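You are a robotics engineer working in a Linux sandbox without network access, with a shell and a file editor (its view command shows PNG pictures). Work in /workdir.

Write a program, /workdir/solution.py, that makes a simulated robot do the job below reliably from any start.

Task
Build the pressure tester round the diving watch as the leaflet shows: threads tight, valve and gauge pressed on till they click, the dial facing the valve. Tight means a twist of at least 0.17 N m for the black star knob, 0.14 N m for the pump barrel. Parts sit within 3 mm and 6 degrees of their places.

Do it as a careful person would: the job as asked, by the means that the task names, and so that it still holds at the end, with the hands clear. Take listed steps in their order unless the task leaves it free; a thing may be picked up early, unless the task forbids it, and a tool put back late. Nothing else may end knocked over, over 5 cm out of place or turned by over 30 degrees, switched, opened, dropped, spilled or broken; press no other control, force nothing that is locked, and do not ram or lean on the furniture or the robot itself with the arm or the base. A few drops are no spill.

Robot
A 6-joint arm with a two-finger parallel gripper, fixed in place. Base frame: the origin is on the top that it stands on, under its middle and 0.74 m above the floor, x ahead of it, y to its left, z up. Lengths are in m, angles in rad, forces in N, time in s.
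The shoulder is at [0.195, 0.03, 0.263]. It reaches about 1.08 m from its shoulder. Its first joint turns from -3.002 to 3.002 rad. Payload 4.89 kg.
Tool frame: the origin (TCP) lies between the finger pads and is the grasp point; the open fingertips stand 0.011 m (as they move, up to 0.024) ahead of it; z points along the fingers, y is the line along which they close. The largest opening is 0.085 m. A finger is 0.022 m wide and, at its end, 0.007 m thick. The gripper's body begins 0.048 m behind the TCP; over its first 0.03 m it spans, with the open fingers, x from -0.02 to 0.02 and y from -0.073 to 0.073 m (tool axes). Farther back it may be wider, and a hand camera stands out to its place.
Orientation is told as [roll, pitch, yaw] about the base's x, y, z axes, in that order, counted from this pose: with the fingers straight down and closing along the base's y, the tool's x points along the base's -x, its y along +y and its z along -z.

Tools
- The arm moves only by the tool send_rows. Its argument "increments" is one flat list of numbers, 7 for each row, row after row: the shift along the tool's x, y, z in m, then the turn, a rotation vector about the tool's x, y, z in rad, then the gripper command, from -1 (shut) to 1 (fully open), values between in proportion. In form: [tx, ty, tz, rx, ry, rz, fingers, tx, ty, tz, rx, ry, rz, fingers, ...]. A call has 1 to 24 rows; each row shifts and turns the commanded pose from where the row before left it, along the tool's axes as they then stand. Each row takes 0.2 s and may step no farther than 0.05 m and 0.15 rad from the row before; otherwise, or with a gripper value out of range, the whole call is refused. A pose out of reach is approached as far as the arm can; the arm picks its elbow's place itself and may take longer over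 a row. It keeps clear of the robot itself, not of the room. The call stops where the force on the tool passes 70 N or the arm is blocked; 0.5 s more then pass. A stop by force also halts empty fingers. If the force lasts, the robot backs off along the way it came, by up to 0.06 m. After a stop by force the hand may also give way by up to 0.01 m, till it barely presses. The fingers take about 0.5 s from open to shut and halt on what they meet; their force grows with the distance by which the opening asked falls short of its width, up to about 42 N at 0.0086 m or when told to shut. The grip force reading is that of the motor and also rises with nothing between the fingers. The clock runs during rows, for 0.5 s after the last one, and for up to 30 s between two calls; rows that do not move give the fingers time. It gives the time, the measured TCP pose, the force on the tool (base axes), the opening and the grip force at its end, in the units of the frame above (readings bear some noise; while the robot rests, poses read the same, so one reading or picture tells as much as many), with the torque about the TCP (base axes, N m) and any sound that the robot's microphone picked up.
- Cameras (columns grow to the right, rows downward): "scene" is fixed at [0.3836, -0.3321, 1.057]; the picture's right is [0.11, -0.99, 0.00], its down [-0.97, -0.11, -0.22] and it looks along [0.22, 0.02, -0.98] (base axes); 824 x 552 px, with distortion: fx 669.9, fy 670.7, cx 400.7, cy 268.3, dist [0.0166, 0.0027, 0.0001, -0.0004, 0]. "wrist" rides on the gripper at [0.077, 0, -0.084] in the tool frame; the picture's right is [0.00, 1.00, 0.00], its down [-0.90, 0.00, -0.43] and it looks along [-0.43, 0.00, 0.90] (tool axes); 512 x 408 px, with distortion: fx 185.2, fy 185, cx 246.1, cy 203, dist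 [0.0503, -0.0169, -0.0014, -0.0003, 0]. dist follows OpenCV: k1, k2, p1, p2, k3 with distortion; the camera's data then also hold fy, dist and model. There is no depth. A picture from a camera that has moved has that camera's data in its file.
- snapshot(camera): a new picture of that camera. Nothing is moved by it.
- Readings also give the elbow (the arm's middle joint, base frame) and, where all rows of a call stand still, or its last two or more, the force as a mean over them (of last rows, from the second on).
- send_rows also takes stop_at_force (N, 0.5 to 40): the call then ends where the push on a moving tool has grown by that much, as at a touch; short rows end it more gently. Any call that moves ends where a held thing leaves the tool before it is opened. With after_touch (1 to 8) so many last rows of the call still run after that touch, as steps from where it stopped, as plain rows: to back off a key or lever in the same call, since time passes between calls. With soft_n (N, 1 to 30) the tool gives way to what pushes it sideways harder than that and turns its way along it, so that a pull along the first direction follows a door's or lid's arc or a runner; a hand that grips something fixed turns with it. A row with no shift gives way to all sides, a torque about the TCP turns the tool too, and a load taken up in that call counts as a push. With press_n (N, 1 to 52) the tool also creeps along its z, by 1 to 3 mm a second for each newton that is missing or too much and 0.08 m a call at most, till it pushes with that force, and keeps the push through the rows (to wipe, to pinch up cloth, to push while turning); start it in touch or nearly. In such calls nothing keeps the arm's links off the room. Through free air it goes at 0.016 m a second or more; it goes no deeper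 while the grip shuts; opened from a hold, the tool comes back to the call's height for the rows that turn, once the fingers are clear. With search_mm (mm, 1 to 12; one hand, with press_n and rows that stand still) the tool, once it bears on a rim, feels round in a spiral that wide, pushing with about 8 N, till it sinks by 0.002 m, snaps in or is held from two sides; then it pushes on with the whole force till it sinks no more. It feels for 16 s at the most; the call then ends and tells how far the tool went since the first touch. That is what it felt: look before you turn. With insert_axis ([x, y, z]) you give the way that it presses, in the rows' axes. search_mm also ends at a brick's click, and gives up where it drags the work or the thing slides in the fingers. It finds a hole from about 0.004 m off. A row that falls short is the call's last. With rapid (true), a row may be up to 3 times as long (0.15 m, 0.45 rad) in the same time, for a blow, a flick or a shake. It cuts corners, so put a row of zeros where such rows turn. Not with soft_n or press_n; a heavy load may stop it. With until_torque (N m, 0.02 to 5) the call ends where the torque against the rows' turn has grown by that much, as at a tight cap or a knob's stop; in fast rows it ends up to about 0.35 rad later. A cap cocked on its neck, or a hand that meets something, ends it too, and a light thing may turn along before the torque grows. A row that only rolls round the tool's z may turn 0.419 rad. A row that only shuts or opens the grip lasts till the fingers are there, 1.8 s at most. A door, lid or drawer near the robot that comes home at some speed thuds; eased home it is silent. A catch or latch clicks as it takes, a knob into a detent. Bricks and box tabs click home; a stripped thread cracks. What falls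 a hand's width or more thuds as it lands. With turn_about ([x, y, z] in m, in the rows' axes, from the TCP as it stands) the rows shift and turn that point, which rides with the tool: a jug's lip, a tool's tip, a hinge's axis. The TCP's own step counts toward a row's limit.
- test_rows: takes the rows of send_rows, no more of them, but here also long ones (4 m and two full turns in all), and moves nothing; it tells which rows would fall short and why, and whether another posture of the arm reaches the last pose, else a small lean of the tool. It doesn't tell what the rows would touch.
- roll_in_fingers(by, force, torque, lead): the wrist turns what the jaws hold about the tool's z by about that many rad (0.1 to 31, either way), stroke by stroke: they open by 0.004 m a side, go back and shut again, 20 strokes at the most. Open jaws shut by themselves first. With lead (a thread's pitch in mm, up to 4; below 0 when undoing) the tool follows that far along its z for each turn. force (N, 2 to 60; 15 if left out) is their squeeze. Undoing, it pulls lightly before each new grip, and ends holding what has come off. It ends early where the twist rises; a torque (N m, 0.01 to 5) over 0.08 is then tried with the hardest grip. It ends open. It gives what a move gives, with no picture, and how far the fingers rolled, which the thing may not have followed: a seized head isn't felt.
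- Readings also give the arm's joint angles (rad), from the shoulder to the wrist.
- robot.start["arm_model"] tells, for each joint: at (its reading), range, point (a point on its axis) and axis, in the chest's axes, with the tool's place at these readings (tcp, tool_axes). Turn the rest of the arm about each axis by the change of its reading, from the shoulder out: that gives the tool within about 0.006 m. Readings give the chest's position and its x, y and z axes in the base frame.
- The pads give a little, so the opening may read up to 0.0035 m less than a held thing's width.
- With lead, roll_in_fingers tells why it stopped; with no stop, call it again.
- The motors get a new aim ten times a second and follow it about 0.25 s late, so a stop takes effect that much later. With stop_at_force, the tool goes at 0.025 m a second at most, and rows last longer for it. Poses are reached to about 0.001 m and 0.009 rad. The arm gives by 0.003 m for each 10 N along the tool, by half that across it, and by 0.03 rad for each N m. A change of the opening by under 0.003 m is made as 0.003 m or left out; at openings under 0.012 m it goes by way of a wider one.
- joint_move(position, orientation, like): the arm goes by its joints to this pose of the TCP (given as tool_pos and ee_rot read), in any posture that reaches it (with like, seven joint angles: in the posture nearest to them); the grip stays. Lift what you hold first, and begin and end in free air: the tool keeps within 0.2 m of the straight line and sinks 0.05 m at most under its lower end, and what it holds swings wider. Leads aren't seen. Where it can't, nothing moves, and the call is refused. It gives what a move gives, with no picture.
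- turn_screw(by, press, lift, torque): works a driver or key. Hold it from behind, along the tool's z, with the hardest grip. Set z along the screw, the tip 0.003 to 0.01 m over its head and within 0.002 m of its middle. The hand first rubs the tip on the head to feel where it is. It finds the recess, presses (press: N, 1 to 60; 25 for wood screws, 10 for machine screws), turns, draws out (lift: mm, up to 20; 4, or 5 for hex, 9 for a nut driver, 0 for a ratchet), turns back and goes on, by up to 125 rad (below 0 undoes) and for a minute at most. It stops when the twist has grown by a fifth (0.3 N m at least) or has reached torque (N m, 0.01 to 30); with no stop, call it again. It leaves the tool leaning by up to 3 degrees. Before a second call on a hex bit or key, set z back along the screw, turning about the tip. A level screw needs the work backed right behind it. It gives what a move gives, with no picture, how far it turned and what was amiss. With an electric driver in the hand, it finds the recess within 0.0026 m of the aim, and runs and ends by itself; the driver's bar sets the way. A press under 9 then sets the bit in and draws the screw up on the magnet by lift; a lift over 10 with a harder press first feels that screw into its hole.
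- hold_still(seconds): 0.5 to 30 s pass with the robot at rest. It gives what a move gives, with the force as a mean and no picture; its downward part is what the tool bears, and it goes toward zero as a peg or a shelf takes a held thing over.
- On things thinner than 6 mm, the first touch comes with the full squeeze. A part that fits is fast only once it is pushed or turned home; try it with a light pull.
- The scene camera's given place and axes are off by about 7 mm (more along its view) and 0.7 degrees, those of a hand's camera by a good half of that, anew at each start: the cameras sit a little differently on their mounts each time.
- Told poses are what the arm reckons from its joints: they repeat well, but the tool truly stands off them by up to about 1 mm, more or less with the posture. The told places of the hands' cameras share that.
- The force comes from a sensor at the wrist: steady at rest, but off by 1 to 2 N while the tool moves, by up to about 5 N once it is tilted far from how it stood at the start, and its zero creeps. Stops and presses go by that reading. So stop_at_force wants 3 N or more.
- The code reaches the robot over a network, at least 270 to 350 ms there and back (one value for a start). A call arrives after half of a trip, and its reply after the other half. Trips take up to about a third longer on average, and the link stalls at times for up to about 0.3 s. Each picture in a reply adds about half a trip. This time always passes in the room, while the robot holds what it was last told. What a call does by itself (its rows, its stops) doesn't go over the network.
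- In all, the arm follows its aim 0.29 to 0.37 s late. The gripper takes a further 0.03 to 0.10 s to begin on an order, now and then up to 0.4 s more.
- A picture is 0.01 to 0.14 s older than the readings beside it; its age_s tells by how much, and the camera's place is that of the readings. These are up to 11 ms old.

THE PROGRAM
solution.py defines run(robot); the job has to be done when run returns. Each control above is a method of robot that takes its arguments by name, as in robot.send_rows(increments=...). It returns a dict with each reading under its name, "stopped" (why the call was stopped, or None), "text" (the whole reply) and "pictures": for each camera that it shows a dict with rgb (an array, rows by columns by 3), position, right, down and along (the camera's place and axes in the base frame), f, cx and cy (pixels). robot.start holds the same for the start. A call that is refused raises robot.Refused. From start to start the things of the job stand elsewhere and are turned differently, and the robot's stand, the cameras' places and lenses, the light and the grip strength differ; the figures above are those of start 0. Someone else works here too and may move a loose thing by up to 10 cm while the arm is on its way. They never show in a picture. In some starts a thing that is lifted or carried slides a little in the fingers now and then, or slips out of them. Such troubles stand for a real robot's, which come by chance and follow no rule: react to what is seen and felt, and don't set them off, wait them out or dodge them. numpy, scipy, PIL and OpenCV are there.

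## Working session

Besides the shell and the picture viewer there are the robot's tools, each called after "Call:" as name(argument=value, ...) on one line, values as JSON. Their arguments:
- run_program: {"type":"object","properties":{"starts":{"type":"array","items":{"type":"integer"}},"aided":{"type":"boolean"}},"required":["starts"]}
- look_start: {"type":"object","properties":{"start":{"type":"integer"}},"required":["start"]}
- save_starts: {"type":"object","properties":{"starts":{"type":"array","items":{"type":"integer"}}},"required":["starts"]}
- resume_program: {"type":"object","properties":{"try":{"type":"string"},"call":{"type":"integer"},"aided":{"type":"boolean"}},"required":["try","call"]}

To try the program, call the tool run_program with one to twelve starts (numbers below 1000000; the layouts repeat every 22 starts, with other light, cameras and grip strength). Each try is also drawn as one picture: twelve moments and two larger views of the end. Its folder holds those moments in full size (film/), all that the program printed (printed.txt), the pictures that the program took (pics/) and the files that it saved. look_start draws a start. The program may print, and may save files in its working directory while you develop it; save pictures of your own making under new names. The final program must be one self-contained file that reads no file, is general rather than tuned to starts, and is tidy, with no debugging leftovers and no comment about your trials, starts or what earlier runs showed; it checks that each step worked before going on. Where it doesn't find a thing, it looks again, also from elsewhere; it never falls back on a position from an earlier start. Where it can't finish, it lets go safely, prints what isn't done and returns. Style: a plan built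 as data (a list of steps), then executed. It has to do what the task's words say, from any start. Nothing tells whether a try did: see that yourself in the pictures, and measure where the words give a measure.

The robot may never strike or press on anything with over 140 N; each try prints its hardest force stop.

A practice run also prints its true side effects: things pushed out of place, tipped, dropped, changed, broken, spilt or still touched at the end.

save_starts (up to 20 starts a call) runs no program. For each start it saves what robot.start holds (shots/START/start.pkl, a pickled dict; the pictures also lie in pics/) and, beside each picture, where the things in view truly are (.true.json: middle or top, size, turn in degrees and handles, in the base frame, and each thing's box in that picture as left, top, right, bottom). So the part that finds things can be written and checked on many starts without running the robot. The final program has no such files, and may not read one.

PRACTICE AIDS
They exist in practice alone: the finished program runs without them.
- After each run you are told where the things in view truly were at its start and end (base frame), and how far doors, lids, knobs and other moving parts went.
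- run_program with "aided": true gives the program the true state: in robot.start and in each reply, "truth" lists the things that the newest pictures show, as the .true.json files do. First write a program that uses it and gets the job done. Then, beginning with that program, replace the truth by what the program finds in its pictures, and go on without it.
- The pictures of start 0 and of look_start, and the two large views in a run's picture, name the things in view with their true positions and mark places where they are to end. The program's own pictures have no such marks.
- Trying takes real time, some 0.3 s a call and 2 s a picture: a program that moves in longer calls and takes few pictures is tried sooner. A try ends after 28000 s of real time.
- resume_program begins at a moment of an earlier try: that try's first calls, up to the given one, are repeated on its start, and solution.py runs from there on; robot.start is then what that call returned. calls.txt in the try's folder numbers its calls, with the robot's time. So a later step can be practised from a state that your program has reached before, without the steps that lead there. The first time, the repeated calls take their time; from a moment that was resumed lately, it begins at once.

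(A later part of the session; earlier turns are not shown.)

```bash
cd /workdir; cat src/50_grips.py src/60_handling.py
```

```text
# ---------------------------------------------------------------- grips

APPROACH = 0.05
LEANS = np.arange(-172.5, 181, 7.5) * DEG
LEAST_GAP = 0.7 * MM


@dataclass(eq=False)
class Hold:
    """A place where the pads may pinch a part: the ends of the line between them and the width there, in mm.

    The fingers shut across the part's axis, at one of the azimuths, unless that is skewed about the part's y.
    A soft part gives way to them as far as they are asked to shut, and with little force.
    Fingertips that are to end near the ground go on till they feel it, or they might ride up over a thin part.
    """
    start: tuple
    end: tuple
    width: float
    azimuths: tuple = tuple(range(0, 360, 15))
    most_slant: float = 90
    squeeze: float = 9
    cost: float = 0
    skew: float = 0
    is_soft: bool = False
    near_ground: float = 1.5

    def is_held(self, opening, force):
        if self.is_soft:
            return opening < self.width * MM and force > 1.5
        return -0.006 < opening - self.width * MM < 0.003 and force > 3


@dataclass(eq=False)
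class Grip:
    """The tool's pose in a part's frame, and the turns about the part's axis that give the same grip."""
    hold: Hold
    pose: np.ndarray
    turns: np.ndarray
    lean: float
    cost: float

    @property
    def width(self):
        return self.hold.width * MM

    @property
    def is_square(self):
        """Whether the tool's axis is that of the part, so that a roll of the wrist screws it."""
        return abs(self.lean) < DEG and norm(self.pose[:2, 3]) < MM


def end_to_end(length):
    return Hold((0, -2, length / 2), (0, 2, length / 2), length, tuple(range(90, 450, 15)), most_slant=1, cost=1.5, skew=90)


def corner_to_corner(length, width):
    azimuths = tuple(np.arctan2(length, width) / DEG + np.arange(0, 360, 15))
    return replace(end_to_end(length), width=np.hypot(length, width), azimuths=azimuths, most_slant=31, cost=2.5)


def by_a_lug(angle):
    start, end = ((radius * np.cos(angle), radius * np.sin(angle), 4.5) for radius in (36, ROD_CIRCLE))
    return Hold(start, end, 20.2, (angle / DEG, angle / DEG + 180), cost=1)


# A part is built in by its first hold; the others serve to turn it over or to bring it out into the open.
HOLDS = {
    ring: [Hold((0, 26.3, 1.6), (0, 26.3, 3.4), 7.4, most_slant=46, near_ground=3.5)],
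    stand: [Hold((0, 0, 33), (0, 0, 38.3), 36.2), Hold((0, 0, 9), (0, 0, 12), 17.2, cost=0.5), end_to_end(38.3)],
    watch: [Hold((0, 0, 3.5), (0, 0, 8), 40, (90, 270)), Hold((0, -1.6, 4), (0, -1.6, 9), 36.8, (0, 180), cost=1)],
    cylinder: [Hold((0, 0, 62), (0, 0, 80), 59.2, squeeze=5), Hold((0, 0, 25), (0, 0, 55), 59.2, squeeze=5, cost=0.5)],
    lip_seal: [Hold((0, 23.2, 6.5), (0, 23.2, 12), 13.3, most_slant=46),
               Hold((0, 0, 5.8), (0, 0, 11), 59.8, squeeze=17, cost=1.5, is_soft=True)],
    lid: [Hold((0, 0, 9), (0, 0, 25), 24)] + [by_a_lug(angle) for angle in ROD_ANGLES],
    knob: [Hold((0, 0, 6), (0, 0, 16.2), 24.5, tuple(range(0, 360, 30))), end_to_end(16.2)],
    valve: [Hold((0, 0, 14), (0, 0, 24.5), 13.6), Hold((0, 0, 2), (0, 0, 12), 11.6, cost=1), end_to_end(24.5),
            corner_to_corner(24.5, 12.3)],
    gauge: [Hold((0, -9, 43.9), (0, 9, 43.9), 49.8, (90, 270), cost=abs(skew) / 100, skew=skew) for skew in (0, 25, -25, 45, -45)]
    + [Hold((0, 0, 2), (0, 0, 16), 15.6, (90, 270), cost=1), Hold((0, 0, 38), (0, 0, 52), 18.5, (0, 180), cost=1)],
    barrel: [Hold((0, 0, 77.7), (0, 0, 92), 25.4), Hold((0, 0, 30), (0, 0, 62), 21.8, cost=0.1),
             Hold((0, 0, 1), (0, 0, 13), 23.4, cost=1)],
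    plunger: [Hold((0, 0, 75.8), (0, 0, 87), 27.8), Hold((0, 0, 35), (0, 0, 58), 5.8, cost=1),
              Hold((0, 0, 1), (0, 0, 12), 15, cost=1.5)],
}


@lru_cache(None)
def grips_of(kind):
    """All grips in which the pads cover enough of a hold."""
    found = []
    for hold in HOLDS[kind]:
        ends, tip = np.array([hold.start, hold.end]) * MM, fingertip(hold.width * MM)
        turns, length = turn(Z, np.array(hold.azimuths) * DEG), norm(ends[1] - ends[0])
        sides = shift(ends.mean(0)) @ turn(Y, hold.skew * DEG) @ turns
        line, wanted = apply(inverse(sides[0]), np.linspace(*ends, 12)), min(length, 0.014)
        leans = LEANS[np.abs(np.sin(LEANS)) <= np.sin(hold.most_slant * DEG) + 1e-6]
        for lean, side, depth in itertools.product(leans, (0, -3, 3, -6, 6, -8.5, 8.5), (-2, 0, 1.4, 2.5, 4.5, 7, 10, 14)):
            pose = turn(Y, lean) @ DOWN @ shift((side * MM, 0, depth * MM - tip))
            x, _, z = apply(inverse(pose), line).T
            inset = np.minimum(11 * MM - np.abs(x), tip - z)
            covered = np.mean(inset > 0) * length
            if covered > 0.6 * wanted and inset.max() > 2 * MM:
                cost = hold.cost + max(0, 1 - covered / wanted) + 0.03 * abs(side) + 0.6 * max(0, 1 - inset.max() / 0.008)
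                if kind.folds == 1:
                    found += [Grip(hold, turned @ pose, np.eye(4)[None], lean, cost) for turned in sides]
                else:
                    found.append(Grip(hold, sides[0] @ pose, turns, lean, cost))
    return found


def openings(grip):
    """Openings with which the fingers may come and go, the roomiest first."""
    return [min(grip.width + gap, WIDEST) for gap in (0.016, 0.007)]


def tilt_cost(poses):
    tilt = angle_between(poses[..., :3, 2], -Z)
    return np.where(tilt < 64 * DEG, 0.5 * tilt ** 2, np.inf)


def stance_cost(poses, world):
    """How awkward tool poses are for the arm, together with the ways to them; infinite where it cannot take them."""
    cost = tilt_cost(poses)
    for way in (poses, shift(Z * 0.08) @ poses, poses @ shift(-Z * APPROACH)):
        joints = joints_for(way)
        room = arm_room(joints, world)
        cramped = np.maximum(0, 0.45 - np.minimum(joints - JOINT_LOW, JOINT_HIGH - joints)).sum(1)
        cost = np.where(room > 0.008, cost + 10 * (0.03 - room) + cramped, np.inf)
    return cost + 2 * (arm_room(joints_for(shift(Z * 0.09) @ way), world) < 0.008)


def gap_cost(grip, pose, way_in, world):
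    """How tight it is for the hand to come to a pose along a direction and shut, and the best opening for that."""
    lowest = apply(pose, hand_points(grip.width, True))[:, 2].min()
    is_floor = (world.bounds()[1][:, 2] < lowest + 0.001) & world.boxes
    under = room_for(hand_points(grip.width, True), pose, world[is_floor], 0.003)[0]
    beside = room_for(hand_points(grip.width, True), pose, world[~is_floor], 0.006)[0]
    if min(under, beside) < LEAST_GAP:
        return np.inf, None
    way = shift(-np.outer((0, 0.005, 0.012, 0.025, 0.04, 0.06), way_in)) @ pose
    gaps = [min(room_for(hand_points(opening, True), way, world[~is_floor], beside).min(), (opening - grip.width) / 1.5)
            for opening in openings(grip)]
    if max(gaps) < LEAST_GAP:
        return np.inf, None
    return 2 * MM / max(gaps) - 1 / 3 + 0.5 * MM / under - 1 / 6, openings(grip)[int(np.argmax(gaps))]


@dataclass
class Move:
    """How to take a part and where to put it down: the tool's pose on the part, and the openings at both ends."""
    grip: Grip
    on_part: np.ndarray
    opening: float
    goal: np.ndarray
    release: float
    cost: float


def plan_move(thing, goals, world, grips, goal_costs=0):
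    """The best way to take a part to one of the goals, or None. Grips like those that have failed on it come last."""
    options = [(grip, turned @ grip.pose) for grip in grips for turned in grip.turns]
    at_end = {grip: (tilt_cost(goals @ grip.pose) + goal_costs).min() for grip in grips}
    poses = thing.pose @ np.array([on_part for _, on_part in options])
    bounds = np.array([grip.cost + at_end[grip] for grip, _ in options])
    for failed in thing.failed_grips:
        bounds += 3 * ((norm((poses - failed)[:, :3, 3]) < 0.02) & (norm(to_step(inverse(failed) @ poses)[:, 3:]) < 25 * DEG))
    usable = np.flatnonzero(np.isfinite(bounds + tilt_cost(poses)))
    tips = np.array([(0.011, options[i][0].width / 2 + 0.004, fingertip(options[i][0].width)) for i in usable]).reshape(-1, 1, 3)
    corners = apply(poses[usable], tips * [(1, 1, 1), (1, -1, 1), (-1, 1, 1), (-1, -1, 1)])
    usable = usable[world.distance(corners, 0.003).min(1) > LEAST_GAP]
    bounds[usable] += stance_cost(poses[usable], world)

    @lru_cache(None)
    def best_end(grip):
        best, tools = (np.inf, None, None), goals @ grip.pose
        if room_for(hand_points(grip.width + 0.006, True), grip.pose, thing.kind.solid, 0.01)[0] > 0.3 * MM:
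            costs = stance_cost(tools, world) + goal_costs
            for i in np.argsort(costs)[:30]:
                if costs[i] + 0.03 < best[0]:
                    tight, opening = gap_cost(grip, tools[i], -Z, world)
                    best = min(best, (costs[i] + tight, tools[i], opening), key=lambda end: end[0])
        return best

    best, move, hopeless = np.inf, None, set()
    for tried, i in enumerate(usable[np.argsort(bounds[usable])]):
        grip, on_part = options[i]
        if bounds[i] + 0.002 * tried * (move is not None) >= best or tried > 3000:
            break
        if grip in hopeless:
            continue
        cost, opening = gap_cost(grip, poses[i], poses[i, :3, 2], world)
        cost += bounds[i] - at_end[grip]
        if cost + at_end[grip] < best:
            end_cost, tool, release = best_end(grip)
            if cost + end_cost < best:
                best = cost + end_cost
                move = Move(grip, on_part, opening, tool @ inverse(on_part), release, best)
            elif tool is None:
                hopeless.add(grip)
    return move


def resting(kind, up):
    """The pose in which a part rests on the origin with a direction up. The ring may be let go a little higher."""
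    pose = swing(np.array(up), Z) @ shift(-kind.solid.middle)
    return shift(Z * ((kind is ring) * 0.003 - kind.solid.at(pose).bounds()[0][:, 2].min())) @ pose


def tilted(kind, degrees):
    """The poses in which a part rests on the origin with its axis tilted by an angle, each turned all round."""
    sides = {gauge: (90, 270), watch: (0, 90, 180, 270), lid: (30, 90, 150, 210, 270, 330)}.get(kind, (0, 180))
    ups = (turn(Z, np.array(sides[:len(sides) if degrees % 180 else 1]) * DEG) @ turn(Y, degrees * DEG))[:, :3, 2]
    return np.concatenate([turn(Z, round_about(12)) @ resting(kind, up) for up in ups])


def plan_detour(thing, spots, world, finish=None):
    """A move to a free spot, after which the part is nearer to its goal than now. finish plans the last move."""
    kind = thing.kind

    def to_spot(tilts_there, onward=None):
        for degrees, place in itertools.product(tilts_there, spots):
            goals = place @ tilted(kind, degrees)
            move = plan_move(thing, goals, world, grips_of(kind))
            if move and onward:
                moves = [onward(Thing(kind, goal)) for goal in (goals if degrees or kind.folds == 1 else goals[:1])]
                move = plan_move(thing, goals, world, grips_of(kind), [later.cost if later else np.inf for later in moves])
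            if move:
                return move
        return None

    def stand_up(lying):
        return plan_move(lying, spots[0] @ tilted(kind, 0), world, grips_of(kind))

    if kind in (ring, watch, lip_seal, lid):
        return to_spot([0], finish) or to_spot([30, 45, 60, 68, 75, 180])
    return (to_spot([90, 0] if kind is gauge else [0, 90], finish) or to_spot([90, 70, 110], stand_up)
            or to_spot([90, 70, 110, 180]))
# ---------------------------------------------------------------- taking, carrying and putting down

AS_GRIPPED = spread_of(0.1, 0.15)
TOUCH, STUCK = 5, 8
HELD_SQUARE = (knob, valve, barrel)


def sliding(way, sight):
    """What is known of a part's place between the pads, if it may have slid along a way that the camera can tell."""
    slide = np.append(5 * MM * (1 - (unit(way) @ unit(sight)) ** 2) * unit(way), np.zeros(3))
    return np.linalg.inv(np.linalg.inv(spread_of(0.35, (2, 6, 2))) + np.outer(slide, slide))


def open_ways(skin, world):
    """Level shifts by which a part can slide into the open, and in from the edge of the arm's reach, the best first."""
    walls = world[world.bounds()[1][:, 2] > skin[:, 2].min() + 0.003]
    ways = SPINS[:, None, :3, 0] * np.arange(0, 0.1, 0.01)[:, None]
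    room = room_for(skin, shift(ways), walls, ROOMY).reshape(ways.shape[:2])
    is_open = np.logical_and.accumulate(room > np.minimum(room[:, :1], 0) - 2 * MM, 1)
    far = np.maximum(norm((skin.mean(0) + ways - SHOULDER)[..., :2]) - 0.8, 0)
    merit = np.where(is_open & (norm(ways) > 0.015), room - 0.05 * norm(ways) - 0.3 * far, -1)
    return [ways[i, merit[i].argmax()] for i in np.argsort(-merit.max(1)) if merit[i].max() > -1]


def behind(skin, way, height):
    """Poses in which the shut fingers stand just behind a part, so high over its foot, ready to push it along a way."""
    poses = np.concatenate([SPINS @ turn(Y, lean * DEG) @ DOWN for lean in (0, 20, -20, 40, -40)])
    points = apply(poses, hand_points(0, True))
    lowest = points[..., 2].min(1, keepdims=True)
    is_low = points[..., 2] < lowest + max(np.ptp(skin[:, 2]) - height, 0.003)
    places = skin.mean(0) - (points * is_low[..., None]).sum(1) / is_low.sum(1)[:, None]
    places[:, 2:] = skin[:, 2].min() + height - lowest
    front = np.where(is_low, (points + places[:, None]) @ way, -np.inf).max(1)
    return shift(places + np.outer((skin @ way).min() - front - 0.003, way)) @ poses


class Hand:
    """Handles the parts, and knows how the held one sits in the fingers."""

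    def __init__(self, arm, bench):
        self.arm, self.bench = arm, bench
        self.move = self.gripped = self.in_hand = None

    def tool_for(self, pose):
        return pose @ inverse(self.in_hand)

    def fetch(self, thing, views, goals):
        """Takes a part so that it can go to one of the goals. If need be, it is first put down another way up."""
        bench, kind = self.bench, thing.kind
        grips = [grip for grip in grips_of(kind) if grip.hold is HOLDS[kind][0] and (grip.is_square or kind not in HELD_SQUARE)]

        def finish(part):
            return plan_move(part, bench.base.pose @ goals, world, grips)

        for _ in range(5):
            world = bench.world(thing)
            move = finish(thing)
            if move:
                return self.take(thing, move, views)
            self.move_aside(thing, views, finish)
            views = bench.locate(thing)
        raise Trouble(f"the {kind.name} does not come to lie as it should")

    def move_aside(self, thing, views, finish=None):
        """Takes a part to a free spot. If it offers no grip where it lies, it is pushed out and looked for anew."""
        move = plan_detour(thing, self.bench.free_spots(thing, thing.centre), self.bench.world(thing), finish)
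        if not move:
            thing.missed_at.append(thing.centre)
            try:
                self.shove(thing)
            finally:
                thing.lose()
            raise Trouble(f"no grip on the {thing.kind.name} was found")
        self.take(thing, move, views)
        thing.put_at.append(centre(thing.kind, move.goal) * (1, 1, 0))
        self.put_down(move.goal)

    def shove(self, thing):
        """Pushes a part toward open ground with the side of the shut fingers, from another side each time."""
        arm, world = self.arm, self.bench.world(thing)
        skin = apply(thing.pose, thing.kind.solid.skin(3 * MM))
        for height, way in itertools.product((0.0025, 0.65 * np.ptp(skin[:, 2])), open_ways(skin, world)):
            poses = behind(skin, unit(way), height)
            for failed in thing.failed_grips:
                poses = poses[norm((poses - failed)[:, :2, 3]) > 0.008]
            poses = poses[np.isfinite(stance_cost(shift(way + 0.008 * unit(way)) @ poses, world))]
            for share in np.linspace(0, 1, 6):
                poses = poses[room_for(hand_points(0, True), shift(share * way) @ poses, world, 0.003) > 1.5 * MM]
            if np.isfinite(stance_cost(poses, world)).any():
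                thing.failed_grips.append(self.poise(poses, 0))
                if arm.line(thing.failed_grips[-1], MM, stop_at_force=3):
                    arm.line(shift(Z * 1.5 * MM) @ arm.pose)
                arm.line(shift(way + 0.008 * unit(way)) @ arm.pose, 0.004, stop_at_force=8)
                arm.line(shift(-0.003 * unit(way)) @ arm.pose)
                return self.back_off()

    def take(self, thing, move, views):
        """Grips a part and lifts it. Till it is up, the grip counts as one that has failed."""
        arm, bench, kind = self.arm, self.bench, thing.kind
        thing.failed_grips.append(thing.pose @ move.on_part)
        arm.grip(move.opening)
        travel(arm, thing.pose @ move.on_part @ shift(-Z * APPROACH), bench.world())
        view, others, looks = bench.snapshot(), bench.solids(thing), bench.looks(kind, thing.pose)
        if score([view], looks.solid, thing.pose, others) + looks.faintness < 0.6 * GOOD:
            raise Trouble(f"the {kind.name} has been moved")
        pose = bench.set_down(thing, refine(views + [view], looks, thing.pose, others, (2, 2))[1])
        thing.pose = pose if kind.folds == 1 else shift(centre(kind, pose) - thing.centre) @ thing.pose
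        self.reach_for(thing.pose @ move.on_part, move, bench.world(thing))
        arm.grip(move.grip.width - move.grip.hold.squeeze * MM)
        if not move.grip.hold.is_held(arm.opening, arm.grip_force):
            arm.grip(move.opening)
            self.back_off(-arm.pose[:3, 2])
            raise Trouble(f"the fingers did not shut on the {kind.name} as they should")
        short = (inverse(arm.pose) @ thing.pose @ move.on_part)[2, 3]
        self.move, self.gripped = move, shift(Z * max(0, short - 1.5 * MM)) @ inverse(move.on_part)
        self.in_hand, start = self.gripped, arm.pose
        bench.held, thing.pose = thing, None
        arm.carry(kind.solid, self.gripped)
        if arm.line(shift(Z * 0.012) @ start, 0.004, stop_at_force=STUCK):
            arm.line(start)
            self.let_go()
            raise Stuck(f"the {kind.name} is stuck")
        arm.line(shift(Z * 0.05) @ start, 0.01)
        thing.failed_grips.pop()
        arm.tare()
        self.look(np.cross(arm.pose[:3, 1], Z))

    def reach_for(self, grasp, move, world):
        """Brings the open fingers round a part. Where they end next to the ground, they feel for it."""
        arm = self.arm
        arm.line(grasp @ shift(-Z * 0.02))
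        arm.settle(grasp @ shift(-Z * 0.02))
        if arm.line(grasp @ shift(-Z * 0.003), stop_at_force=TOUCH):
            arm.line(grasp @ shift(-Z * APPROACH))
            raise Trouble("the fingers met something on their way to a part")
        advance, near = fingertip(move.grip.width) - fingertip(move.opening), move.grip.hold.near_ground * MM
        is_low = room_for(hand_points(move.grip.width, True), shift(-Z * near) @ grasp, world, 0.003)[0] < 0
        if arm.line(grasp @ shift(Z * is_low * (advance + 2 * near)), MM, stop_at_force=3):
            arm.line(arm.pose @ shift(-Z * (advance + 0.0005)))
        elif is_low:
            arm.line(grasp)

    def look(self, way=Z):
        """A picture, from which the held part's place in the fingers is renewed. If it slides, that is along the way."""
        solid, hold = self.bench.held.kind.solid, self.move.grip.hold
        self.arm.carry()
        view = self.bench.snapshot()
        pinch = shift(spot(inverse(self.move.grip.pose), np.add(hold.start, hold.end) * MM / 2))
        held, start = solid.at(inverse(pinch) @ self.gripped), view.tool @ pinch
        slid = sliding(way @ start[:3, :3] * (1, 0, 1), spot(inverse(start), view.eye))
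        poses = [fit([view], held, start, (2, 2), AS_GRIPPED), fit([view], held, start, (6, 4, 3, 2, 2), slid)]
        scores = [score([view], held, pose) for pose in poses]
        has_slid = scores[1] > max(scores[0] + 0.05, 0.3)
        self.in_hand = inverse(view.tool) @ poses[int(has_slid)] @ inverse(pinch) @ self.gripped
        if has_slid:
            self.gripped = self.in_hand
        self.arm.carry(solid, self.in_hand)
        view.held = self.arm.held
        return view

    def put_down(self, goal):
        arm = self.arm
        travel(arm, shift(Z * 0.03) @ self.tool_for(goal), self.bench.world())
        self.look()
        tool = within_reach(self.tool_for(goal), self.bench.world())
        arm.line(shift(Z * 0.004) @ tool)
        arm.settle(shift(Z * 0.004) @ tool)
        arm.tare()
        arm.line(shift(-Z * 0.005) @ tool, MM, stop_at_force=3)
        self.let_go(-arm.pose[:3, 2])

    def put_aside(self):
        """Puts the held part down on the mat, the way up that it is held."""
        bench, arm, thing = self.bench, self.arm, self.bench.held
        rest = resting(thing.kind, (arm.pose @ self.in_hand)[2, :3])
        goals = np.concatenate([spot @ turn(Z, round_about(24)) @ rest for spot in bench.free_spots(thing, arm.pose[:3, 3])])
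        self.put_down(goals[np.argmin(stance_cost(self.tool_for(goals), bench.world()))])

    def bring(self, host, seat, entry):
        """Carries the part to just above where it meets a host, and returns the tool's pose for its seat there."""
        arm, bench = self.arm, self.bench
        heights = np.arange(entry + 0.01, 0.25, 0.01)
        above = shift(np.outer(heights, Z)) @ self.tool_for(host.pose @ seat)
        tight = room_for(arm.points(), above, bench.world(), ROOMY) < ROOMY
        if norm((arm.pose - above[0])[:2, 3]) > 0.005 or norm(to_step(inverse(arm.pose) @ above[0])[3:]) > 5 * DEG:
            travel(arm, above[np.flatnonzero(tight).max(initial=-1) + 1], bench.world())
        for height in (entry + 0.004, entry + 0.002):
            pose = bench.sight(host, self.look()) @ seat
            tool = within_reach(self.tool_for(pose), bench.world())
            arm.line(shift(Z * (arm.pose[2, 3] - tool[2, 3])) @ tool)
            if arm.line(shift(Z * height) @ tool, stop_at_force=2 * TOUCH):
                raise Trouble(f"the {bench.held.kind.name} met something on its way down")
        arm.settle(shift(Z * height) @ tool)
        arm.tare()
        return tool

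    def forget(self):
        """Counts the held part as let go where it is now, and returns it."""
        thing, self.bench.held = self.bench.held, None
        thing.pose = self.arm.pose @ self.in_hand
        self.arm.carry()
        return thing

    def let_go(self, way_out=Z):
        arm = self.arm
        if norm(arm.load) > 3:
            arm.line(arm.pose)
        self.forget()
        arm.grip(self.move.release, arm.steps_to(shift(way_out * 0.008) @ arm.pose, 0.004))
        self.back_off(way_out)

    def back_off(self, way_out=Z):
        """Draws the hand out into free air: along a way, or more steeply if that is freer.

        Fingers that pinch something which they are not to carry open first, and a held part that proves fast is let go.
        """
        arm, world = self.arm, self.bench.world()
        if not self.bench.held and arm.opening > arm.asked + 0.002:
            arm.grip(arm.opening + 0.007)

        def tightness(way):
            poses = shift(np.outer(np.arange(0.005, 0.15, 0.005), way)) @ arm.pose
            return np.sum(1 / np.maximum(room_for(arm.points(True), poses, world, 0.01), 0.3 * MM))

        way = Z if way_out is Z else min(way_out, unit(way_out + Z), Z, key=tightness)
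        if not self.bench.held:
            arm.withdraw(way, arm.points(), world, ROOMY)
            return
        start = arm.pose
        arm.line(start)
        if arm.withdraw(way, arm.points(), world, ROOMY, stop_at_force=STUCK):
            arm.line(start)
            self.let_go()

    def poise(self, poses, opening, *without):
        """Brings the empty hand straight down to just above the roomiest of some poses, and returns that one."""
        arm, world = self.arm, self.bench.world()
        gaps = room_for(hand_points(opening, True), shift(Z * 0.004) @ poses, self.bench.world(*without), 0.006)
        costs = stance_cost(poses, world) + 2 * MM / np.maximum(gaps, 1e-5)
        if costs.min(initial=np.inf) > 20:
            raise NoWay("no room for the hand")
        pose = poses[np.argmin(costs)]
        arm.grip(opening)
        ways = shift(np.outer(np.arange(0.02, 0.16, 0.01), Z)) @ pose
        travel(arm, ways[np.argmax(room_for(hand_points(opening), ways, world, ROOMY))], world)
        arm.line(shift(Z * 0.02) @ pose)
        arm.settle(shift(Z * 0.02) @ pose)
        arm.tare()
        return pose
```

```bash
cd /workdir; cat src/30_parts.py src/45_search.py; cat exp/devhook.py | head -150
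```

```text
# ---------------------------------------------------------------- the things' shapes
# A part's z is the axis along which it goes on, and its origin is the middle of its lower end.

ROD_CIRCLE, ROD_ANGLES = 46, np.array([90, 210, 330]) * DEG
PLATE_TOP, STUD_X, VALVE_Y = 22, 98.1, -25.7

BASE = union([block(BLUE, (-64, 124.5), (-61.3, 56.5), (1, 22)),
              tube(METAL, 25.1, 22, 31, bore=4.2), tube(BLACK, 4.2, 22, 22.5),
              tube(METAL, 11.8, 22, 25.4, x=STUD_X), tube(METAL, 5, 25.4, 33.4, x=STUD_X),
              copies(tube(STEEL, 2.7, 22, 133, x=ROD_CIRCLE) + tube(METAL, 4.8, 22, 25.6, x=ROD_CIRCLE), ROD_ANGLES)])
RING = tube(BLACK, 30, 1.5, 3.5, bore=25.2)
STAND = union([tube(BLACK, 4, 0, 9), tube(BLACK, 8.6, 9, 12), tube(BLACK, 6, 12, 33), tube(BLACK, 18, 33, 38.3)])
WATCH = union([tube(METAL, 14.2, 0, 3.5), tube(METAL, 16.7, 3.5, 10), tube(BLACK, 16.7, 10, 12.8, bore=13.9),
               tube(DIAL, 13.9, 10, 12.5), block(METAL, (-1.8, 1.8), (-20, -16.5), (4.7, 8.3)),
               copies(union([block(METAL, (13, 20), (8.5, 10.7), (3.5, 8)), block(METAL, (13, 20), (-10.7, -8.5), (3.5, 8)),
                             block(METAL, (18.3, 19.7), (-8.5, 8.5), (4, 5.4))]), (0, np.pi))])
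CYLINDER = tube(GLASS, 29.5, 0, 79.5, bore=26.5) + tube(RIM, 29.5, 79.5, 80, bore=26.5)
LIP_SEAL = tube(ORANGE, 24.3, 0, 5.8, bore=19.9) + tube(ORANGE, 29.9, 5.8, 12, bore=19.9)
LID = union([tube(METAL, 34, 0, 9), tube(METAL, 11.9, 9, 25), tube(BRASS, 3.5, 25, 34),
             tube(BRASS, 5.4, 9, 12, y=VALVE_Y), tube(BRASS, 2.9, 12, 19.5, y=VALVE_Y),
             copies(block(METAL, (28, ROD_CIRCLE - 3), (-10.1, 10.1), (0, 9))
                    + tube(METAL, 10.1, 0, 9, bore=2.9, x=ROD_CIRCLE), ROD_ANGLES)])
KNOB = union([tube(BRASS, 7, 0, 6, bore=2.8), tube(BLACK, 10.8, 6, 16.2, bore=3),
              copies(tube(BLACK, 4.2, 6, 16.2, x=8.3), round_about(6))])
VALVE = tube(BRASS, 5.7, 0, 14) + tube(RED, 6.6, 14, 24.5)
GAUGE = tube(BRASS, 7.8, 0, 21, bore=4.5) + union([tube(BLACK, 24.8, -9, 7.5), tube(METAL, 24.8, 7.5, 9.5, bore=22),
                                                   tube(WHITE, 22, 7.5, 9)]).at(shift(43.9 * MM * Z) @ turn(X, np.pi / 2))
BARREL = union([tube(BRASS, 11.7, 0, 13, bore=5), tube(BRASS, 10.9, 13, 77.7, bore=8.5), tube(BRASS, 12.7, 77.7, 92, bore=8.5)])
PLUNGER = union([tube(WHITE, 7.5, 0, 12.5), tube(WHITE, 6, 12.5, 17), tube(STEEL, 2.9, 17, 62.7), tube(BLACK, 6.9, 62.7, 68),
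                 tube(BLACK, 9.1, 68, 75.8), tube(RED, 13.9, 75.8, 87), tube(RED, 11.4, 87, 90)])

SEAL_BOARD = union([block(WOOD, (-96, 96), (-139.7, 139.7), (0, 8)), tube(WOOD, 18, 8, 15, bore=15, x=-53.5, y=-5.5),
                    tube(WOOD, 8.2, 8, 19, bore=4.5, x=41.5, y=-11.3)]
                   + [block(WOOD, (-96, -18), (y - 3, y + 3), (8, 16)) for y in (-82.8, -107)])
PUMP_BOARD = union([block(WOOD, (-96, 96), (-139.7, 139.7), (0, 8)), tube(WOOD, 17, 8, 17.5, x=-12.2, y=-80),
                    tube(WOOD, 11, 8, 44, bore=8.5, x=46.5, y=96.5)]
                   + [tube(WOOD, 3.2, 8, 17, x=x, y=y) for x, y in ((-55, 25), (-55.5, 103), (58, 10))])
KNOB_BOARD = block(WOOD, (-90, 90), (-29.7, 29.7), (0, 8))
GEAR_BOARD = block(WOOD, (-88, 88), (-139, 139), (0, 8))
GEARS = union([block(BRASS, (18, 84), (-130, 130), (8, 62))]
              + [tube(BRASS, radius, 8, 45, x=-47, y=y) + tube(BRASS, 8, 45, 62, x=-47, y=y)
                 for y, radius in ((-98, 32), (-18, 23), (48, 18), (102, 17))])
LEAFLET = block(WHITE, (-211, 211), (0, 303), (-4, 0)).at(turn(X, 60 * DEG))
LEAFLET_FOOT = (block(WHITE, (-210, 210), (3, 96), (-1, 0)) + block(BLUE, (67, 174), (14, 82), (0, 0.4))).at(turn(X, 60 * DEG))


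def tilts(direction, *degrees):
    """A direction, and others all round it at the given angles."""
    rings = [turn(Z, round_about(int(round(np.sin(angle * DEG) * 24)))) @ turn(Y, angle * DEG) for angle in degrees]
    return np.concatenate([swing(Z, direction) @ ring for ring in [np.eye(4)[None]] + rings])[:, :3, 2]


ANY_WAY_UP = turn(Y, np.arange(0, 181, 15) * DEG)[:, :3, 2]
UPRIGHT = Z[None]


@dataclass(eq=False)
class Kind:
    """A sort of thing: its shape, which of its directions may point up, and the heights on which it may rest."""
    name: str
    solid: Solid
    ups: np.ndarray
    folds: int = 0
    floors: tuple = (0, 8, PLATE_TOP)
    turns: int = 24
    grain: float = 4 * MM
    faintness: float = 0

    @cached_property
    def tumbled(self):
        """The same sort of thing, lying any way up."""
        if self.folds == 1:
            return replace(self, ups=np.vstack([tilts(Z, 16, 32, 50, 70, 90), tilts(-Z, 16, 32, 50, 70)]))
        return replace(self, ups=ANY_WAY_UP[:7] if self in (ring, cylinder) else ANY_WAY_UP)


base = Kind("tester base", BASE, UPRIGHT, 1, (0,), 48, 8 * MM)
leaflet = Kind("leaflet", LEAFLET_FOOT, UPRIGHT, 1, (0,), 90, 12 * MM)
seal_board = Kind("seal board", SEAL_BOARD, UPRIGHT, 1, (0,), 72, 8 * MM)
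pump_board = Kind("pump board", PUMP_BOARD, UPRIGHT, 1, (0,), 72, 8 * MM)
knob_board = Kind("knob board", KNOB_BOARD, UPRIGHT, 1, (0,), 72, 8 * MM)
gear_board = Kind("gear board", GEAR_BOARD, UPRIGHT, 1, (0,), 72, 8 * MM)
ring = Kind("black seal ring", RING, ANY_WAY_UP[:3], floors=(0, 8, 16, PLATE_TOP, 24))
stand = Kind("watch stand", STAND, ANY_WAY_UP)
watch = Kind("diving watch", WATCH, np.vstack([tilts(Z, 16, 32), tilts(-Z, 20)]), 1)
cylinder = Kind("clear cylinder", CYLINDER, ANY_WAY_UP[[0, 1, 5, 6]], faintness=0.1)
lip_seal = Kind("orange lip seal", LIP_SEAL, ANY_WAY_UP[[0, 1, 2, 10, 11, 12]])
lid = Kind("chamber lid", LID, tilts(Z, 14), 1, turns=36)
knob = Kind("black star knob", KNOB, ANY_WAY_UP, 6)
valve = Kind("red bleed valve", VALVE, ANY_WAY_UP)
gauge = Kind("pressure gauge", GAUGE, np.vstack([tilts(Y, 16), tilts(-Y, 16), tilts(Z, 16), [X, -X]]), 1)
barrel = Kind("pump barrel", BARREL, ANY_WAY_UP[[0, 5, 6, 7, 12]], turns=36)
plunger = Kind("pump plunger", PLUNGER, ANY_WAY_UP[[0, 5, 6, 7, 12]], turns=36, faintness=0.06)

# Once in place, the ring is mirrored in the boss, and of the cylinder only the rim stands out against the base.
LOOKS_IN_PLACE = {ring: replace(ring, solid=tube(BLACK, 30, 1.5, 3.5)),
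                  cylinder: replace(cylinder, solid=tube(RIM, 29.5, 79.5, 80), faintness=0.25)}
# ---------------------------------------------------------------- searching the pictures

MOST_POSES = 300000


class Volume:
    """A block of space in which each cell knows how well the pictures show it in each colour."""

    def __init__(self, views, origin, low, high, grain, masked=Solid()):
        self.views, self.grain = views, grain
        self.corner = origin @ shift(low)
        self.shape = tuple(np.ceil((np.array(high) - low) / grain).astype(int)[::-1] + 1)
        self.shades = [shade_index(view.image).astype(np.int32) for view in views]
        self.planes = [self.warps(view, masked) for view in views]
        self.known = {}

    def warps(self, view, masked):
        """For each level of cells: the map from cells to pixels, and how well the camera sees each cell."""
        to_camera = (inverse(view.pose) @ self.corner)[:3] * ([self.grain] * 3 + [1])
        to_pixels = np.array([[view.focal, 0, view.middle[0]], [0, view.focal, view.middle[1]], [0, 0, 1]]) @ to_camera
        depth = to_camera[2, 0] * np.arange(self.shape[2]) + to_camera[2, 1] * np.arange(self.shape[1])[:, None]
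        hidden = masked.cast(view.eye, view.rays(view.grid()))[1] != NOTHING
        depths, planes = np.where(ndimage.binary_dilation(hidden), 0, view.free_depths()), []
        for level in range(self.shape[0]):
            warp = np.stack([to_pixels[:, 0], to_pixels[:, 1], to_pixels[:, 2] * level + to_pixels[:, 3]], 1)
            free = self.warped(depths, np.diag([0.5, 0.5, 1]) @ warp)
            away = depth + warp[2, 2]
            sharpness = np.where((away > 0.02) & (away < free), np.minimum(view.focal / away, 1500) ** 2 / 1e4, 0)
            planes.append((warp, sharpness.astype(np.uint8)))
        return planes

    def warped(self, image, warp):
        return cv2.warpPerspective(image, warp, self.shape[:0:-1], flags=cv2.INTER_LINEAR | cv2.WARP_INVERSE_MAP)

    def places(self, colour):
        """The middles of the lowest level's cells that have a colour."""
        return apply(self.corner, np.argwhere(self.cells(colour)[:1] > 30)[:, ::-1] * self.grain)

    def cells(self, colour):
        if colour not in self.known:
            total, count = np.zeros((2,) + self.shape, np.float32)
            for shades, planes in zip(self.shades, self.planes):
                image = np.take(likeness_table()[:, colour], shades) / np.float32(100) - 1
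                for level, (warp, seen) in enumerate(planes):
                    total[level] += self.warped(image, warp) * seen
                    count[level] += seen
            self.known[colour] = np.round(100 * total / (count + 5)).astype(np.int8)
        return self.known[colour]


@lru_cache(None)
def patterns(kind):
    """For each way that a kind of thing may lie: its pose, and points on it and round it with colours and weights."""
    found, random = [], np.random.default_rng(0)
    for up in kind.ups:
        pose = swing(up, Z) @ shift(-kind.solid.middle)
        pose = shift(-Z * kind.solid.at(pose).bounds()[0][:, 2].min()) @ pose
        solid = kind.solid.at(pose)
        reach = np.abs(solid.bounds())[..., :2].max() + 2.5 * kind.grain
        grid = np.stack(np.meshgrid(*[np.linspace(-reach, reach, 48)] * 2, solid.middle[2:]), -1)[:, :, 0]
        points, colours = [], []
        for way in -tilts(Z, 25)[::-2]:
            depth, piece = solid.cast(grid - way, np.broadcast_to(way, grid.shape))
            hit = piece != NOTHING
            points.extend(grid[hit] + (depth[hit, None] - 1) * way)
            colours.extend(solid.colours[piece[hit]])
        gap, nearest = ndimage.distance_transform_edt(~hit, return_indices=True)
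        rim = np.abs(gap * 2 * reach / 47 - 1.6 * kind.grain) < 0.6 * kind.grain
        points, colours = np.array(points)[np.not_equal(colours, STEEL)], np.array(colours)[np.not_equal(colours, STEEL)]
        on, off = random.permutation(len(points))[:90], random.permutation(rim.sum())[:45]
        anchor = np.argmax([np.sum(colours[norm(points - point) < 1.5 * kind.grain] == colour) * np.mean(colours == colour)
                            for point, colour in zip(points[on], colours[on])])
        on[[0, anchor]] = on[[anchor, 0]]
        halo = (grid + Z * (1 - depth[tuple(nearest)])[..., None])[rim][off]
        weights = np.bincount(colours[on])[colours[on]] ** -0.35
        found.append((pose, np.vstack([points[on], halo]), np.append(colours[on], solid.colours[piece[tuple(nearest)]][rim][off]),
                      np.append(0.65 * weights / weights.sum(), np.full(len(off), -0.35 / len(off)))))
    return found


def matches(volume, kind, allowed, more_floors=()):
    """The rough poses in which a kind of thing suits the colours in a volume, and how well.

    Boards are sought more widely, since parts may cover them and their neighbours look like them.
    """
    found, shape, is_board = [], np.array(volume.shape[::-1]), kind.solid.colours[0] == WOOD
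    ways_to_lie = list(itertools.product(patterns(kind), kind.floors + more_floors))
    for (pose, points, colours, weights), floor in ways_to_lie:
        angles = round_about(1 if kind.folds != 1 and abs(pose[2, 2]) > 0.99 else kind.turns)
        pose, points = shift(Z * floor * MM) @ pose, points + Z * (floor * MM - volume.corner[2, 3])
        offsets = np.round(apply(turn(Z, angles), points) / volume.grain).astype(int)
        offsets[..., 2] = np.clip(offsets[..., 2], 0, shape[2] - 1)
        level = volume.cells(colours[0])[offsets[0, 0, 2]]
        anchors = np.argwhere(ndimage.maximum_filter(level, 13 if is_board else 1) > 0)[:, ::-1]
        turned = np.repeat(np.arange(len(angles)), len(anchors))
        places = (anchors - offsets[:, :1, :2]).reshape(-1, 2)
        total = np.zeros(len(places))
        for number, (colour, weight) in enumerate(zip(colours, weights)):
            x, y = np.clip(places + offsets[turned, number, :2], 0, shape[:2] - 1).T
            total += volume.cells(colour)[offsets[0, number, 2], y, x] * (weight / 100)
            if number in (5, 15, 40):
                keep = total > (-0.25 if number < 40 else 0) * weights[:number + 1].sum()
                places, turned, total = places[keep], turned[keep], total[keep]
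        best = np.argsort(-total)[:min(np.sum(total > 0), MOST_POSES if is_board else 3000)]
        table = volume.corner @ shift(-Z * volume.corner[2, 3])
        poses = table @ shift(np.pad(places[best] * volume.grain, ((0, 0), (0, 1)))) @ turn(Z, angles)[turned[best]] @ pose
        keep = np.flatnonzero(allowed(poses, floor) if allowed else np.ones(len(poses)))[:MOST_POSES // len(ways_to_lie)]
        found.append((total[best][keep], poses[keep]))
    return [np.concatenate(column) for column in zip(*found)]


def likeliest(kind, totals, poses, count):
    """The best of the poses that differ from each other."""
    best = []
    while len(best) < count and len(totals):
        best.append(poses[totals.argmax()])
        keep = ~alike(kind, poses, best[-1])
        totals, poses = totals[keep], poses[keep]
    return best


def guesses(volume, kind, count, allowed=None):
    return likeliest(kind, *matches(volume, kind, allowed), count)


def centre(kind, poses):
    return spot(poses, kind.solid.middle)


def alike(kind, poses, pose, angle=35 * DEG):
    """Whether poses are much the same as a pose."""
    near = norm(centre(kind, poses) - centre(kind, pose)) < 8 * kind.solid.spacing
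    near &= poses[..., :3, 2] @ pose[:3, 2] > np.cos(angle)
    return near & (poses[..., :3, 0] @ pose[:3, 0] > np.cos(angle)) if kind.folds == 1 else near


def best_views(views, point, count, radius=0.02):
    """The views that show the space round a point largest."""
    probes = point + radius * np.vstack([np.zeros(3), X, -X, Y, -Y])
    merit = [view.sees(probes).mean() ** 2 * view.focal / norm(point - view.eye) for view in views]
    return [views[i] for i in np.argsort(merit)[::-1][:count] if merit[i] > 0]


def refine(views, kind, pose, others=Solid(), reaches=None):
    """A rough pose made exact, with its score."""
    known = spread_of((15, 15, 0.5), (0.1, 0.1, 8)) if kind.ups is UPRIGHT else LOOSE
    centred = kind.solid.centred
    reaches = reaches or (10, 7) * (kind.name == cylinder.name) + (5, 3, 2, 2)
    results = []
    for angle in (0, np.pi / kind.folds) if kind.folds > 1 else (0,):
        start = pose @ turn(Z, angle) @ shift(kind.solid.middle)
        fitted = fit(views, centred, start, reaches, known, others)
        results.append((score(views, centred, fitted, others) + kind.faintness, fitted @ shift(-kind.solid.middle)))
    return max(results, key=lambda result: result[0])
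import os, pickle, time, sys, io
np.set_printoptions(precision=2, suppress=True, linewidth=220)
LOG = open('log.txt', 'w')
START = int(os.getcwd().split('start')[-1]) if 'start' in os.getcwd() else -1
def log(*a): print(*a, file=LOG, flush=True)
_print = print
def print(*a, **k):
    _print(*a, **k)
    if 'file' not in k: _print('PRINT', *a, file=LOG, flush=True)
    if sys.exc_info()[1] and not isinstance(sys.exc_info()[1], Trouble): log('BUG', __import__('traceback').format_exc()[-1500:])
BEST, SCORES, _best_of, _score = [0], [0, 0], best_of, score
def best_of(results):
    r = _best_of(results); BEST[:] = BEST[-5:] + [round(float(r[0]), 2)]; return r
def score(*a):
    r = _score(*a); SCORES[:] = SCORES[-1:] + [round(float(r), 2)]; return r
def mm(v): return np.round(np.array(v) / MM, 1)
def st(p):
    s = to_step(p); return f'{mm(s[:3])} {np.round(s[3:] / DEG, 1)}'
def short(kind): return kind.name.split()[-1]

class Spy:
    """logs every call"""
    def __init__(self, robot):
        self._r, self.start, self.Refused, self.n, self.truth, self.shots, self.job = robot, robot.start, robot.Refused, 0, {}, [], None
        self.see(robot.start); self.last = {a: b for a, b in robot.start.items() if a not in ('pictures', 'text')}
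    def see(self, r):
        T = r.get('truth') or []
        for name in {t['name'] for t in T}:
            x = [t for t in T if t['name'] == name]
            held = self.job and self.job.bench.held and self.job.bench.held.kind.name == name
            if name in self.truth and name != 'black star knob' and len(x) == 1 and name in KINDS and not held:
                d = norm(np.subtract(x[0]['centre'], self.truth[name][0]['centre']))
                if d > 0.006: log('  SHIFTED', name, round(d / MM), 'tilt', self.truth[name][0]['tilt'], '->', x[0]['tilt'], 'z', x[0]['centre'][2])
            old = [o for o in self.truth.get(name, []) if name == 'black star knob' and len(x) < 3 and all(norm(np.subtract(o['centre'], t['centre'])) > 0.01 for t in x)]
            self.truth[name] = (x + old)[:3]
    def __getattr__(self, name):
        f = getattr(self._r, name)
        def call(**k):
            r = f(**k); self.n += 1; self.see(r)
            o = {a: b for a, b in k.items() if a not in ('increments', 'insert_axis')}
            rows = len(k.get('increments', [])) // 7
            if name == 'snapshot':
                self.shots.append(dict(n=self.n, cam=k['camera'], pic={a: b for a, b in r['pictures'][k['camera']].items() if a != 'rgb'}, truth=r.get('truth'), opening=self.last['opening']))
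                log(self.n, 'snap', len(self.shots) - 1)
            elif name != 'test_rows':
                self.last = {a: b for a, b in r.items() if a not in ('pictures', 'text')}
                known = ('text','pictures','clock','tool_pos','ee_rot','wrist_force','torque','opening','gripper_force','joint angles','elbow','chest position','chest axes','truth','stopped','mean force','mean torque','stops so far',"joints allow a turn about the tool's z of")
                log(self.n, name[:4], rows, o or '', f"t{r['clock']:.0f}", mm(r['tool_pos']), 'F', np.array(r['wrist_force']), 'T', r['torque'], 'o', mm(r['opening']), r['gripper_force'], (r['stopped'] or '')[:45 + 200 * ('passe' in (r['stopped'] or ''))], {a: b for a, b in r.items() if a not in known and not a.startswith('stopped')} or '')
            return r
        return call

KINDS = {k.name: k for k in (ring, stand, watch, cylinder, lip_seal, lid, knob, valve, gauge, barrel, plunger, base, leaflet, seal_board, pump_board, knob_board, gear_board)}
class Saver(pickle.Pickler):
    def persistent_id(self, o):
        if isinstance(o, type) and globals().get(o.__name__) is o: return ('cls', o.__name__)
        if isinstance(o, Kind): return ('kind', o.name)
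        if isinstance(o, Spy): return ('robot',)
        if isinstance(o, Step) and o in PLAN: return ('step', PLAN.index(o))
        if isinstance(o, Hold): return next(('hold', k.name, h.index(o)) for k, h in HOLDS.items() if o in h)
def load_job(path, robot):
    class Loader(pickle.Unpickler):
        def persistent_load(self, p):
            return PLAN[p[1]] if p[0] == 'step' else globals()[p[1]] if p[0] == 'cls' else KINDS[p[1]] if p[0] == 'kind' else robot if p[0] == 'robot' else HOLDS[KINDS[p[1]]][p[2]]
    return Loader(open(path, 'rb')).load()
def save_job(job, number):
    job.arm.reply = {a: b for a, b in job.arm.reply.items() if a != 'pictures'}
    Saver(open(f'job_{number}.pkl', 'wb')).dump((job.arm.robot.n, job))
    pickle.dump(job.arm.robot.shots, open('shots.pkl', 'wb'))

def nearest_truth(robot, thing):
    return min(robot.truth.get(thing.kind.name, [None]), key=lambda t: t and norm(thing.centre - t['centre']))
def err(robot, thing):
    t = thing.pose is not None and nearest_truth(robot, thing)
    return f"err {mm(thing.centre - t['centre'])} tilt {angle_between(thing.pose[:3, 2], Z) / DEG:.1f} true {t['tilt']}" if t else ''
def traced(cls, name, after):
    f = getattr(cls, name)
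    def g(self, *a, **k):
        log('>', name); r = f(self, *a, **k); after(self, r, *a); return r
    setattr(cls, name, g)
def _surveyed(s, r, *a):
    o = ''
    for p in s.loose():
        t = p.pose is not None and nearest_truth(s.robot, p)
        o += f" {short(p.kind)}:" + ('MISSING' if p.pose is None else (f"{norm(p.centre - t['centre']) / MM:.0f}" if t else 'ok'))
    log('SURVEY mount', st(s.camera.error), o)
traced(Bench, 'survey', _surveyed)
traced(Bench, 'find_boards', lambda s, r, *a: log('leaflet+boards', BEST[-5:]))
traced(Bench, 'locate', lambda s, r, t: log('located', short(t.kind), BEST[-1], mm(t.centre), err(s.robot, t)))
traced(Hand, 'look', lambda s, r, *a: log('in hand', st(s.in_hand @ s.move.on_part), SCORES, err(s.arm.robot, Thing(s.bench.held.kind, r.tool @ s.in_hand))))
traced(Hand, 'reach_for', lambda s, r, g, *a: log('reached', st(inverse(g) @ s.arm.pose)))
traced(Bench, 'sight', lambda s, r, h, v: log('host seen', BEST[-1], st(inverse(h.pose) @ r), mm(s.base.pose[:2, 3]), round(heading(s.base.pose) / DEG, 1)))
traced(Job, 'insert', lambda s, r, *a: log('inserted', mm(s.height) if r else 'ALREADY', s.arm.load))
traced(Arm, 'push', lambda s, r, f: log('pushed', f, mm(s.pose[:3, 3]), s.load, s.clicks))
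traced(Job, 'lower', lambda s, r, f: log('lowered', f, mm(s.height)))
def _yaw(s, p):
    t = nearest_truth(s.arm.robot, s.part_for(p)); b = s.arm.robot.truth.get('tester base')
    return f"yaw {(t['yaw'] - b[0]['yaw'] + 180) % 360 - 180:.0f} z {t['centre'][2]}" if t and b else ''
traced(Job, 'inspect', lambda s, r, p: log('inspected', BEST[-1], mm(s.offset(p)[:2]), round(s.offset(p)[2] / DEG, 1), err(s.arm.robot, s.part_for(p)), _yaw(s, p)))
traced(Bench, 'look_round', lambda s, r, t: log('looked round', short(t.kind), BEST[-1], err(s.robot, t), [(mm(x['centre']), x['tilt']) for x in s.robot.truth.get(t.kind.name, [])]))
traced(Job, 'feel_for_seat', lambda s, r, *a: log('FELT', mm((s.arm.pose - s.tool_at_seat)[:3, 3])))
traced(Job, 'press_from_above', lambda s, r, *a: log('pressed', a[-1], s.arm.clicks))
_run = Screwing.run
def srun(self, steps, **o):
    before = self.arm.joints[5]; r = _run(self, steps, **o)
    self.trace = getattr(self, 'trace', '') + (f" [{self.arm.joints[5] - before:.1f}{'!' * r}]" if len(steps) > 1 else '') + f" {(self.arm.twist - self.rest_twist) * 100:.0f}"
    return r
Screwing.run = srun
traced(Screwing, 'leave', lambda s, r: log('TURNS', getattr(s, 'trace', ''), err(s.arm.robot, s.thing)))
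_take = Hand.take
def take(self, thing, m, views):
    log('TAKE', f"lean {m.grip.lean / DEG:.0f} hold {HOLDS[thing.kind].index(m.grip.hold)} at {mm(m.grip.pose[:3, 3])} cost {m.cost:.2f} open {mm(m.opening)} {mm(m.release)} tilts {[round(angle_between((p @ m.on_part)[:3, 2], -Z) / DEG) for p in (thing.pose, m.goal)]} to {mm(m.goal[:3, 3])} tilt {angle_between(m.goal[:3, 2], Z) / DEG:.0f}")
    return _take(self, thing, m, views)
Hand.take = take

DROP, DROPS, RNG = {}, {}, np.random.default_rng(START + 1000)
_follow = Arm.follow
def follow(self, poses, pace):
    """practice: let a carried part fall on the way"""
    job = self.robot.job; held = job.bench.held
    if held and not DROPS.get(held) and len(poses) > 4:
        DROPS[held] = True
        if RNG.random() < DROP.get(held.kind, DROP.get(None, 0)):
            share = RNG.uniform(0.15, 1); k = max(2, int(len(poses) * share))
            _follow(self, poses[:k], pace)
            way = unit(poses[min(k + 1, len(poses) - 1)][:3, 3] - poses[k - 2][:3, 3]) * pace * (share < 0.95)
            step = np.append(self.pose[:3, :3].T @ way, np.zeros(3))
            tilt = RNG.uniform(0, 0.12) * (RNG.random() < 0.6) * RNG.choice((-1, 1))
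            rows = self.rows(np.tile(step * 0.3 + (0, 0, 0, 0, tilt, 0), (4, 1)))
            asked, self.asked = self.asked, min(WIDEST, self.opening + 0.006)
            rows += self.rows(np.tile(step, (4, 1))); self.asked = asked
            rows += self.rows(np.zeros((3, 6)))
            log('INJECTED DROP', short(held.kind), round(share, 2), round(tilt * 4 / DEG))
            self.note(self.robot.send_rows(increments=rows))
            if self.grip_force < 1 or self.opening < 0.002: raise Lost('dropped for practice')
            raise Trouble('practice drop failed')
    return _follow(self, poses, pace)
Arm.follow = follow

RESUME, choose = None, lambda plan: plan
def run(robot):
    robot = Spy(robot); plan = choose(list(PLAN)); saved = set()
    if RESUME:
        robot.n, job = load_job(f'/workdir/runs/{RESUME[0]}/job_{RESUME[1]}.pkl', robot); job.arm.note(robot.start)
    else:
        job = Job(robot, plan)
    robot.job = job
    try:
        while job.left and job.attempt < ATTEMPTS:
            number = len(job.done)
            if not job.trouble:
```

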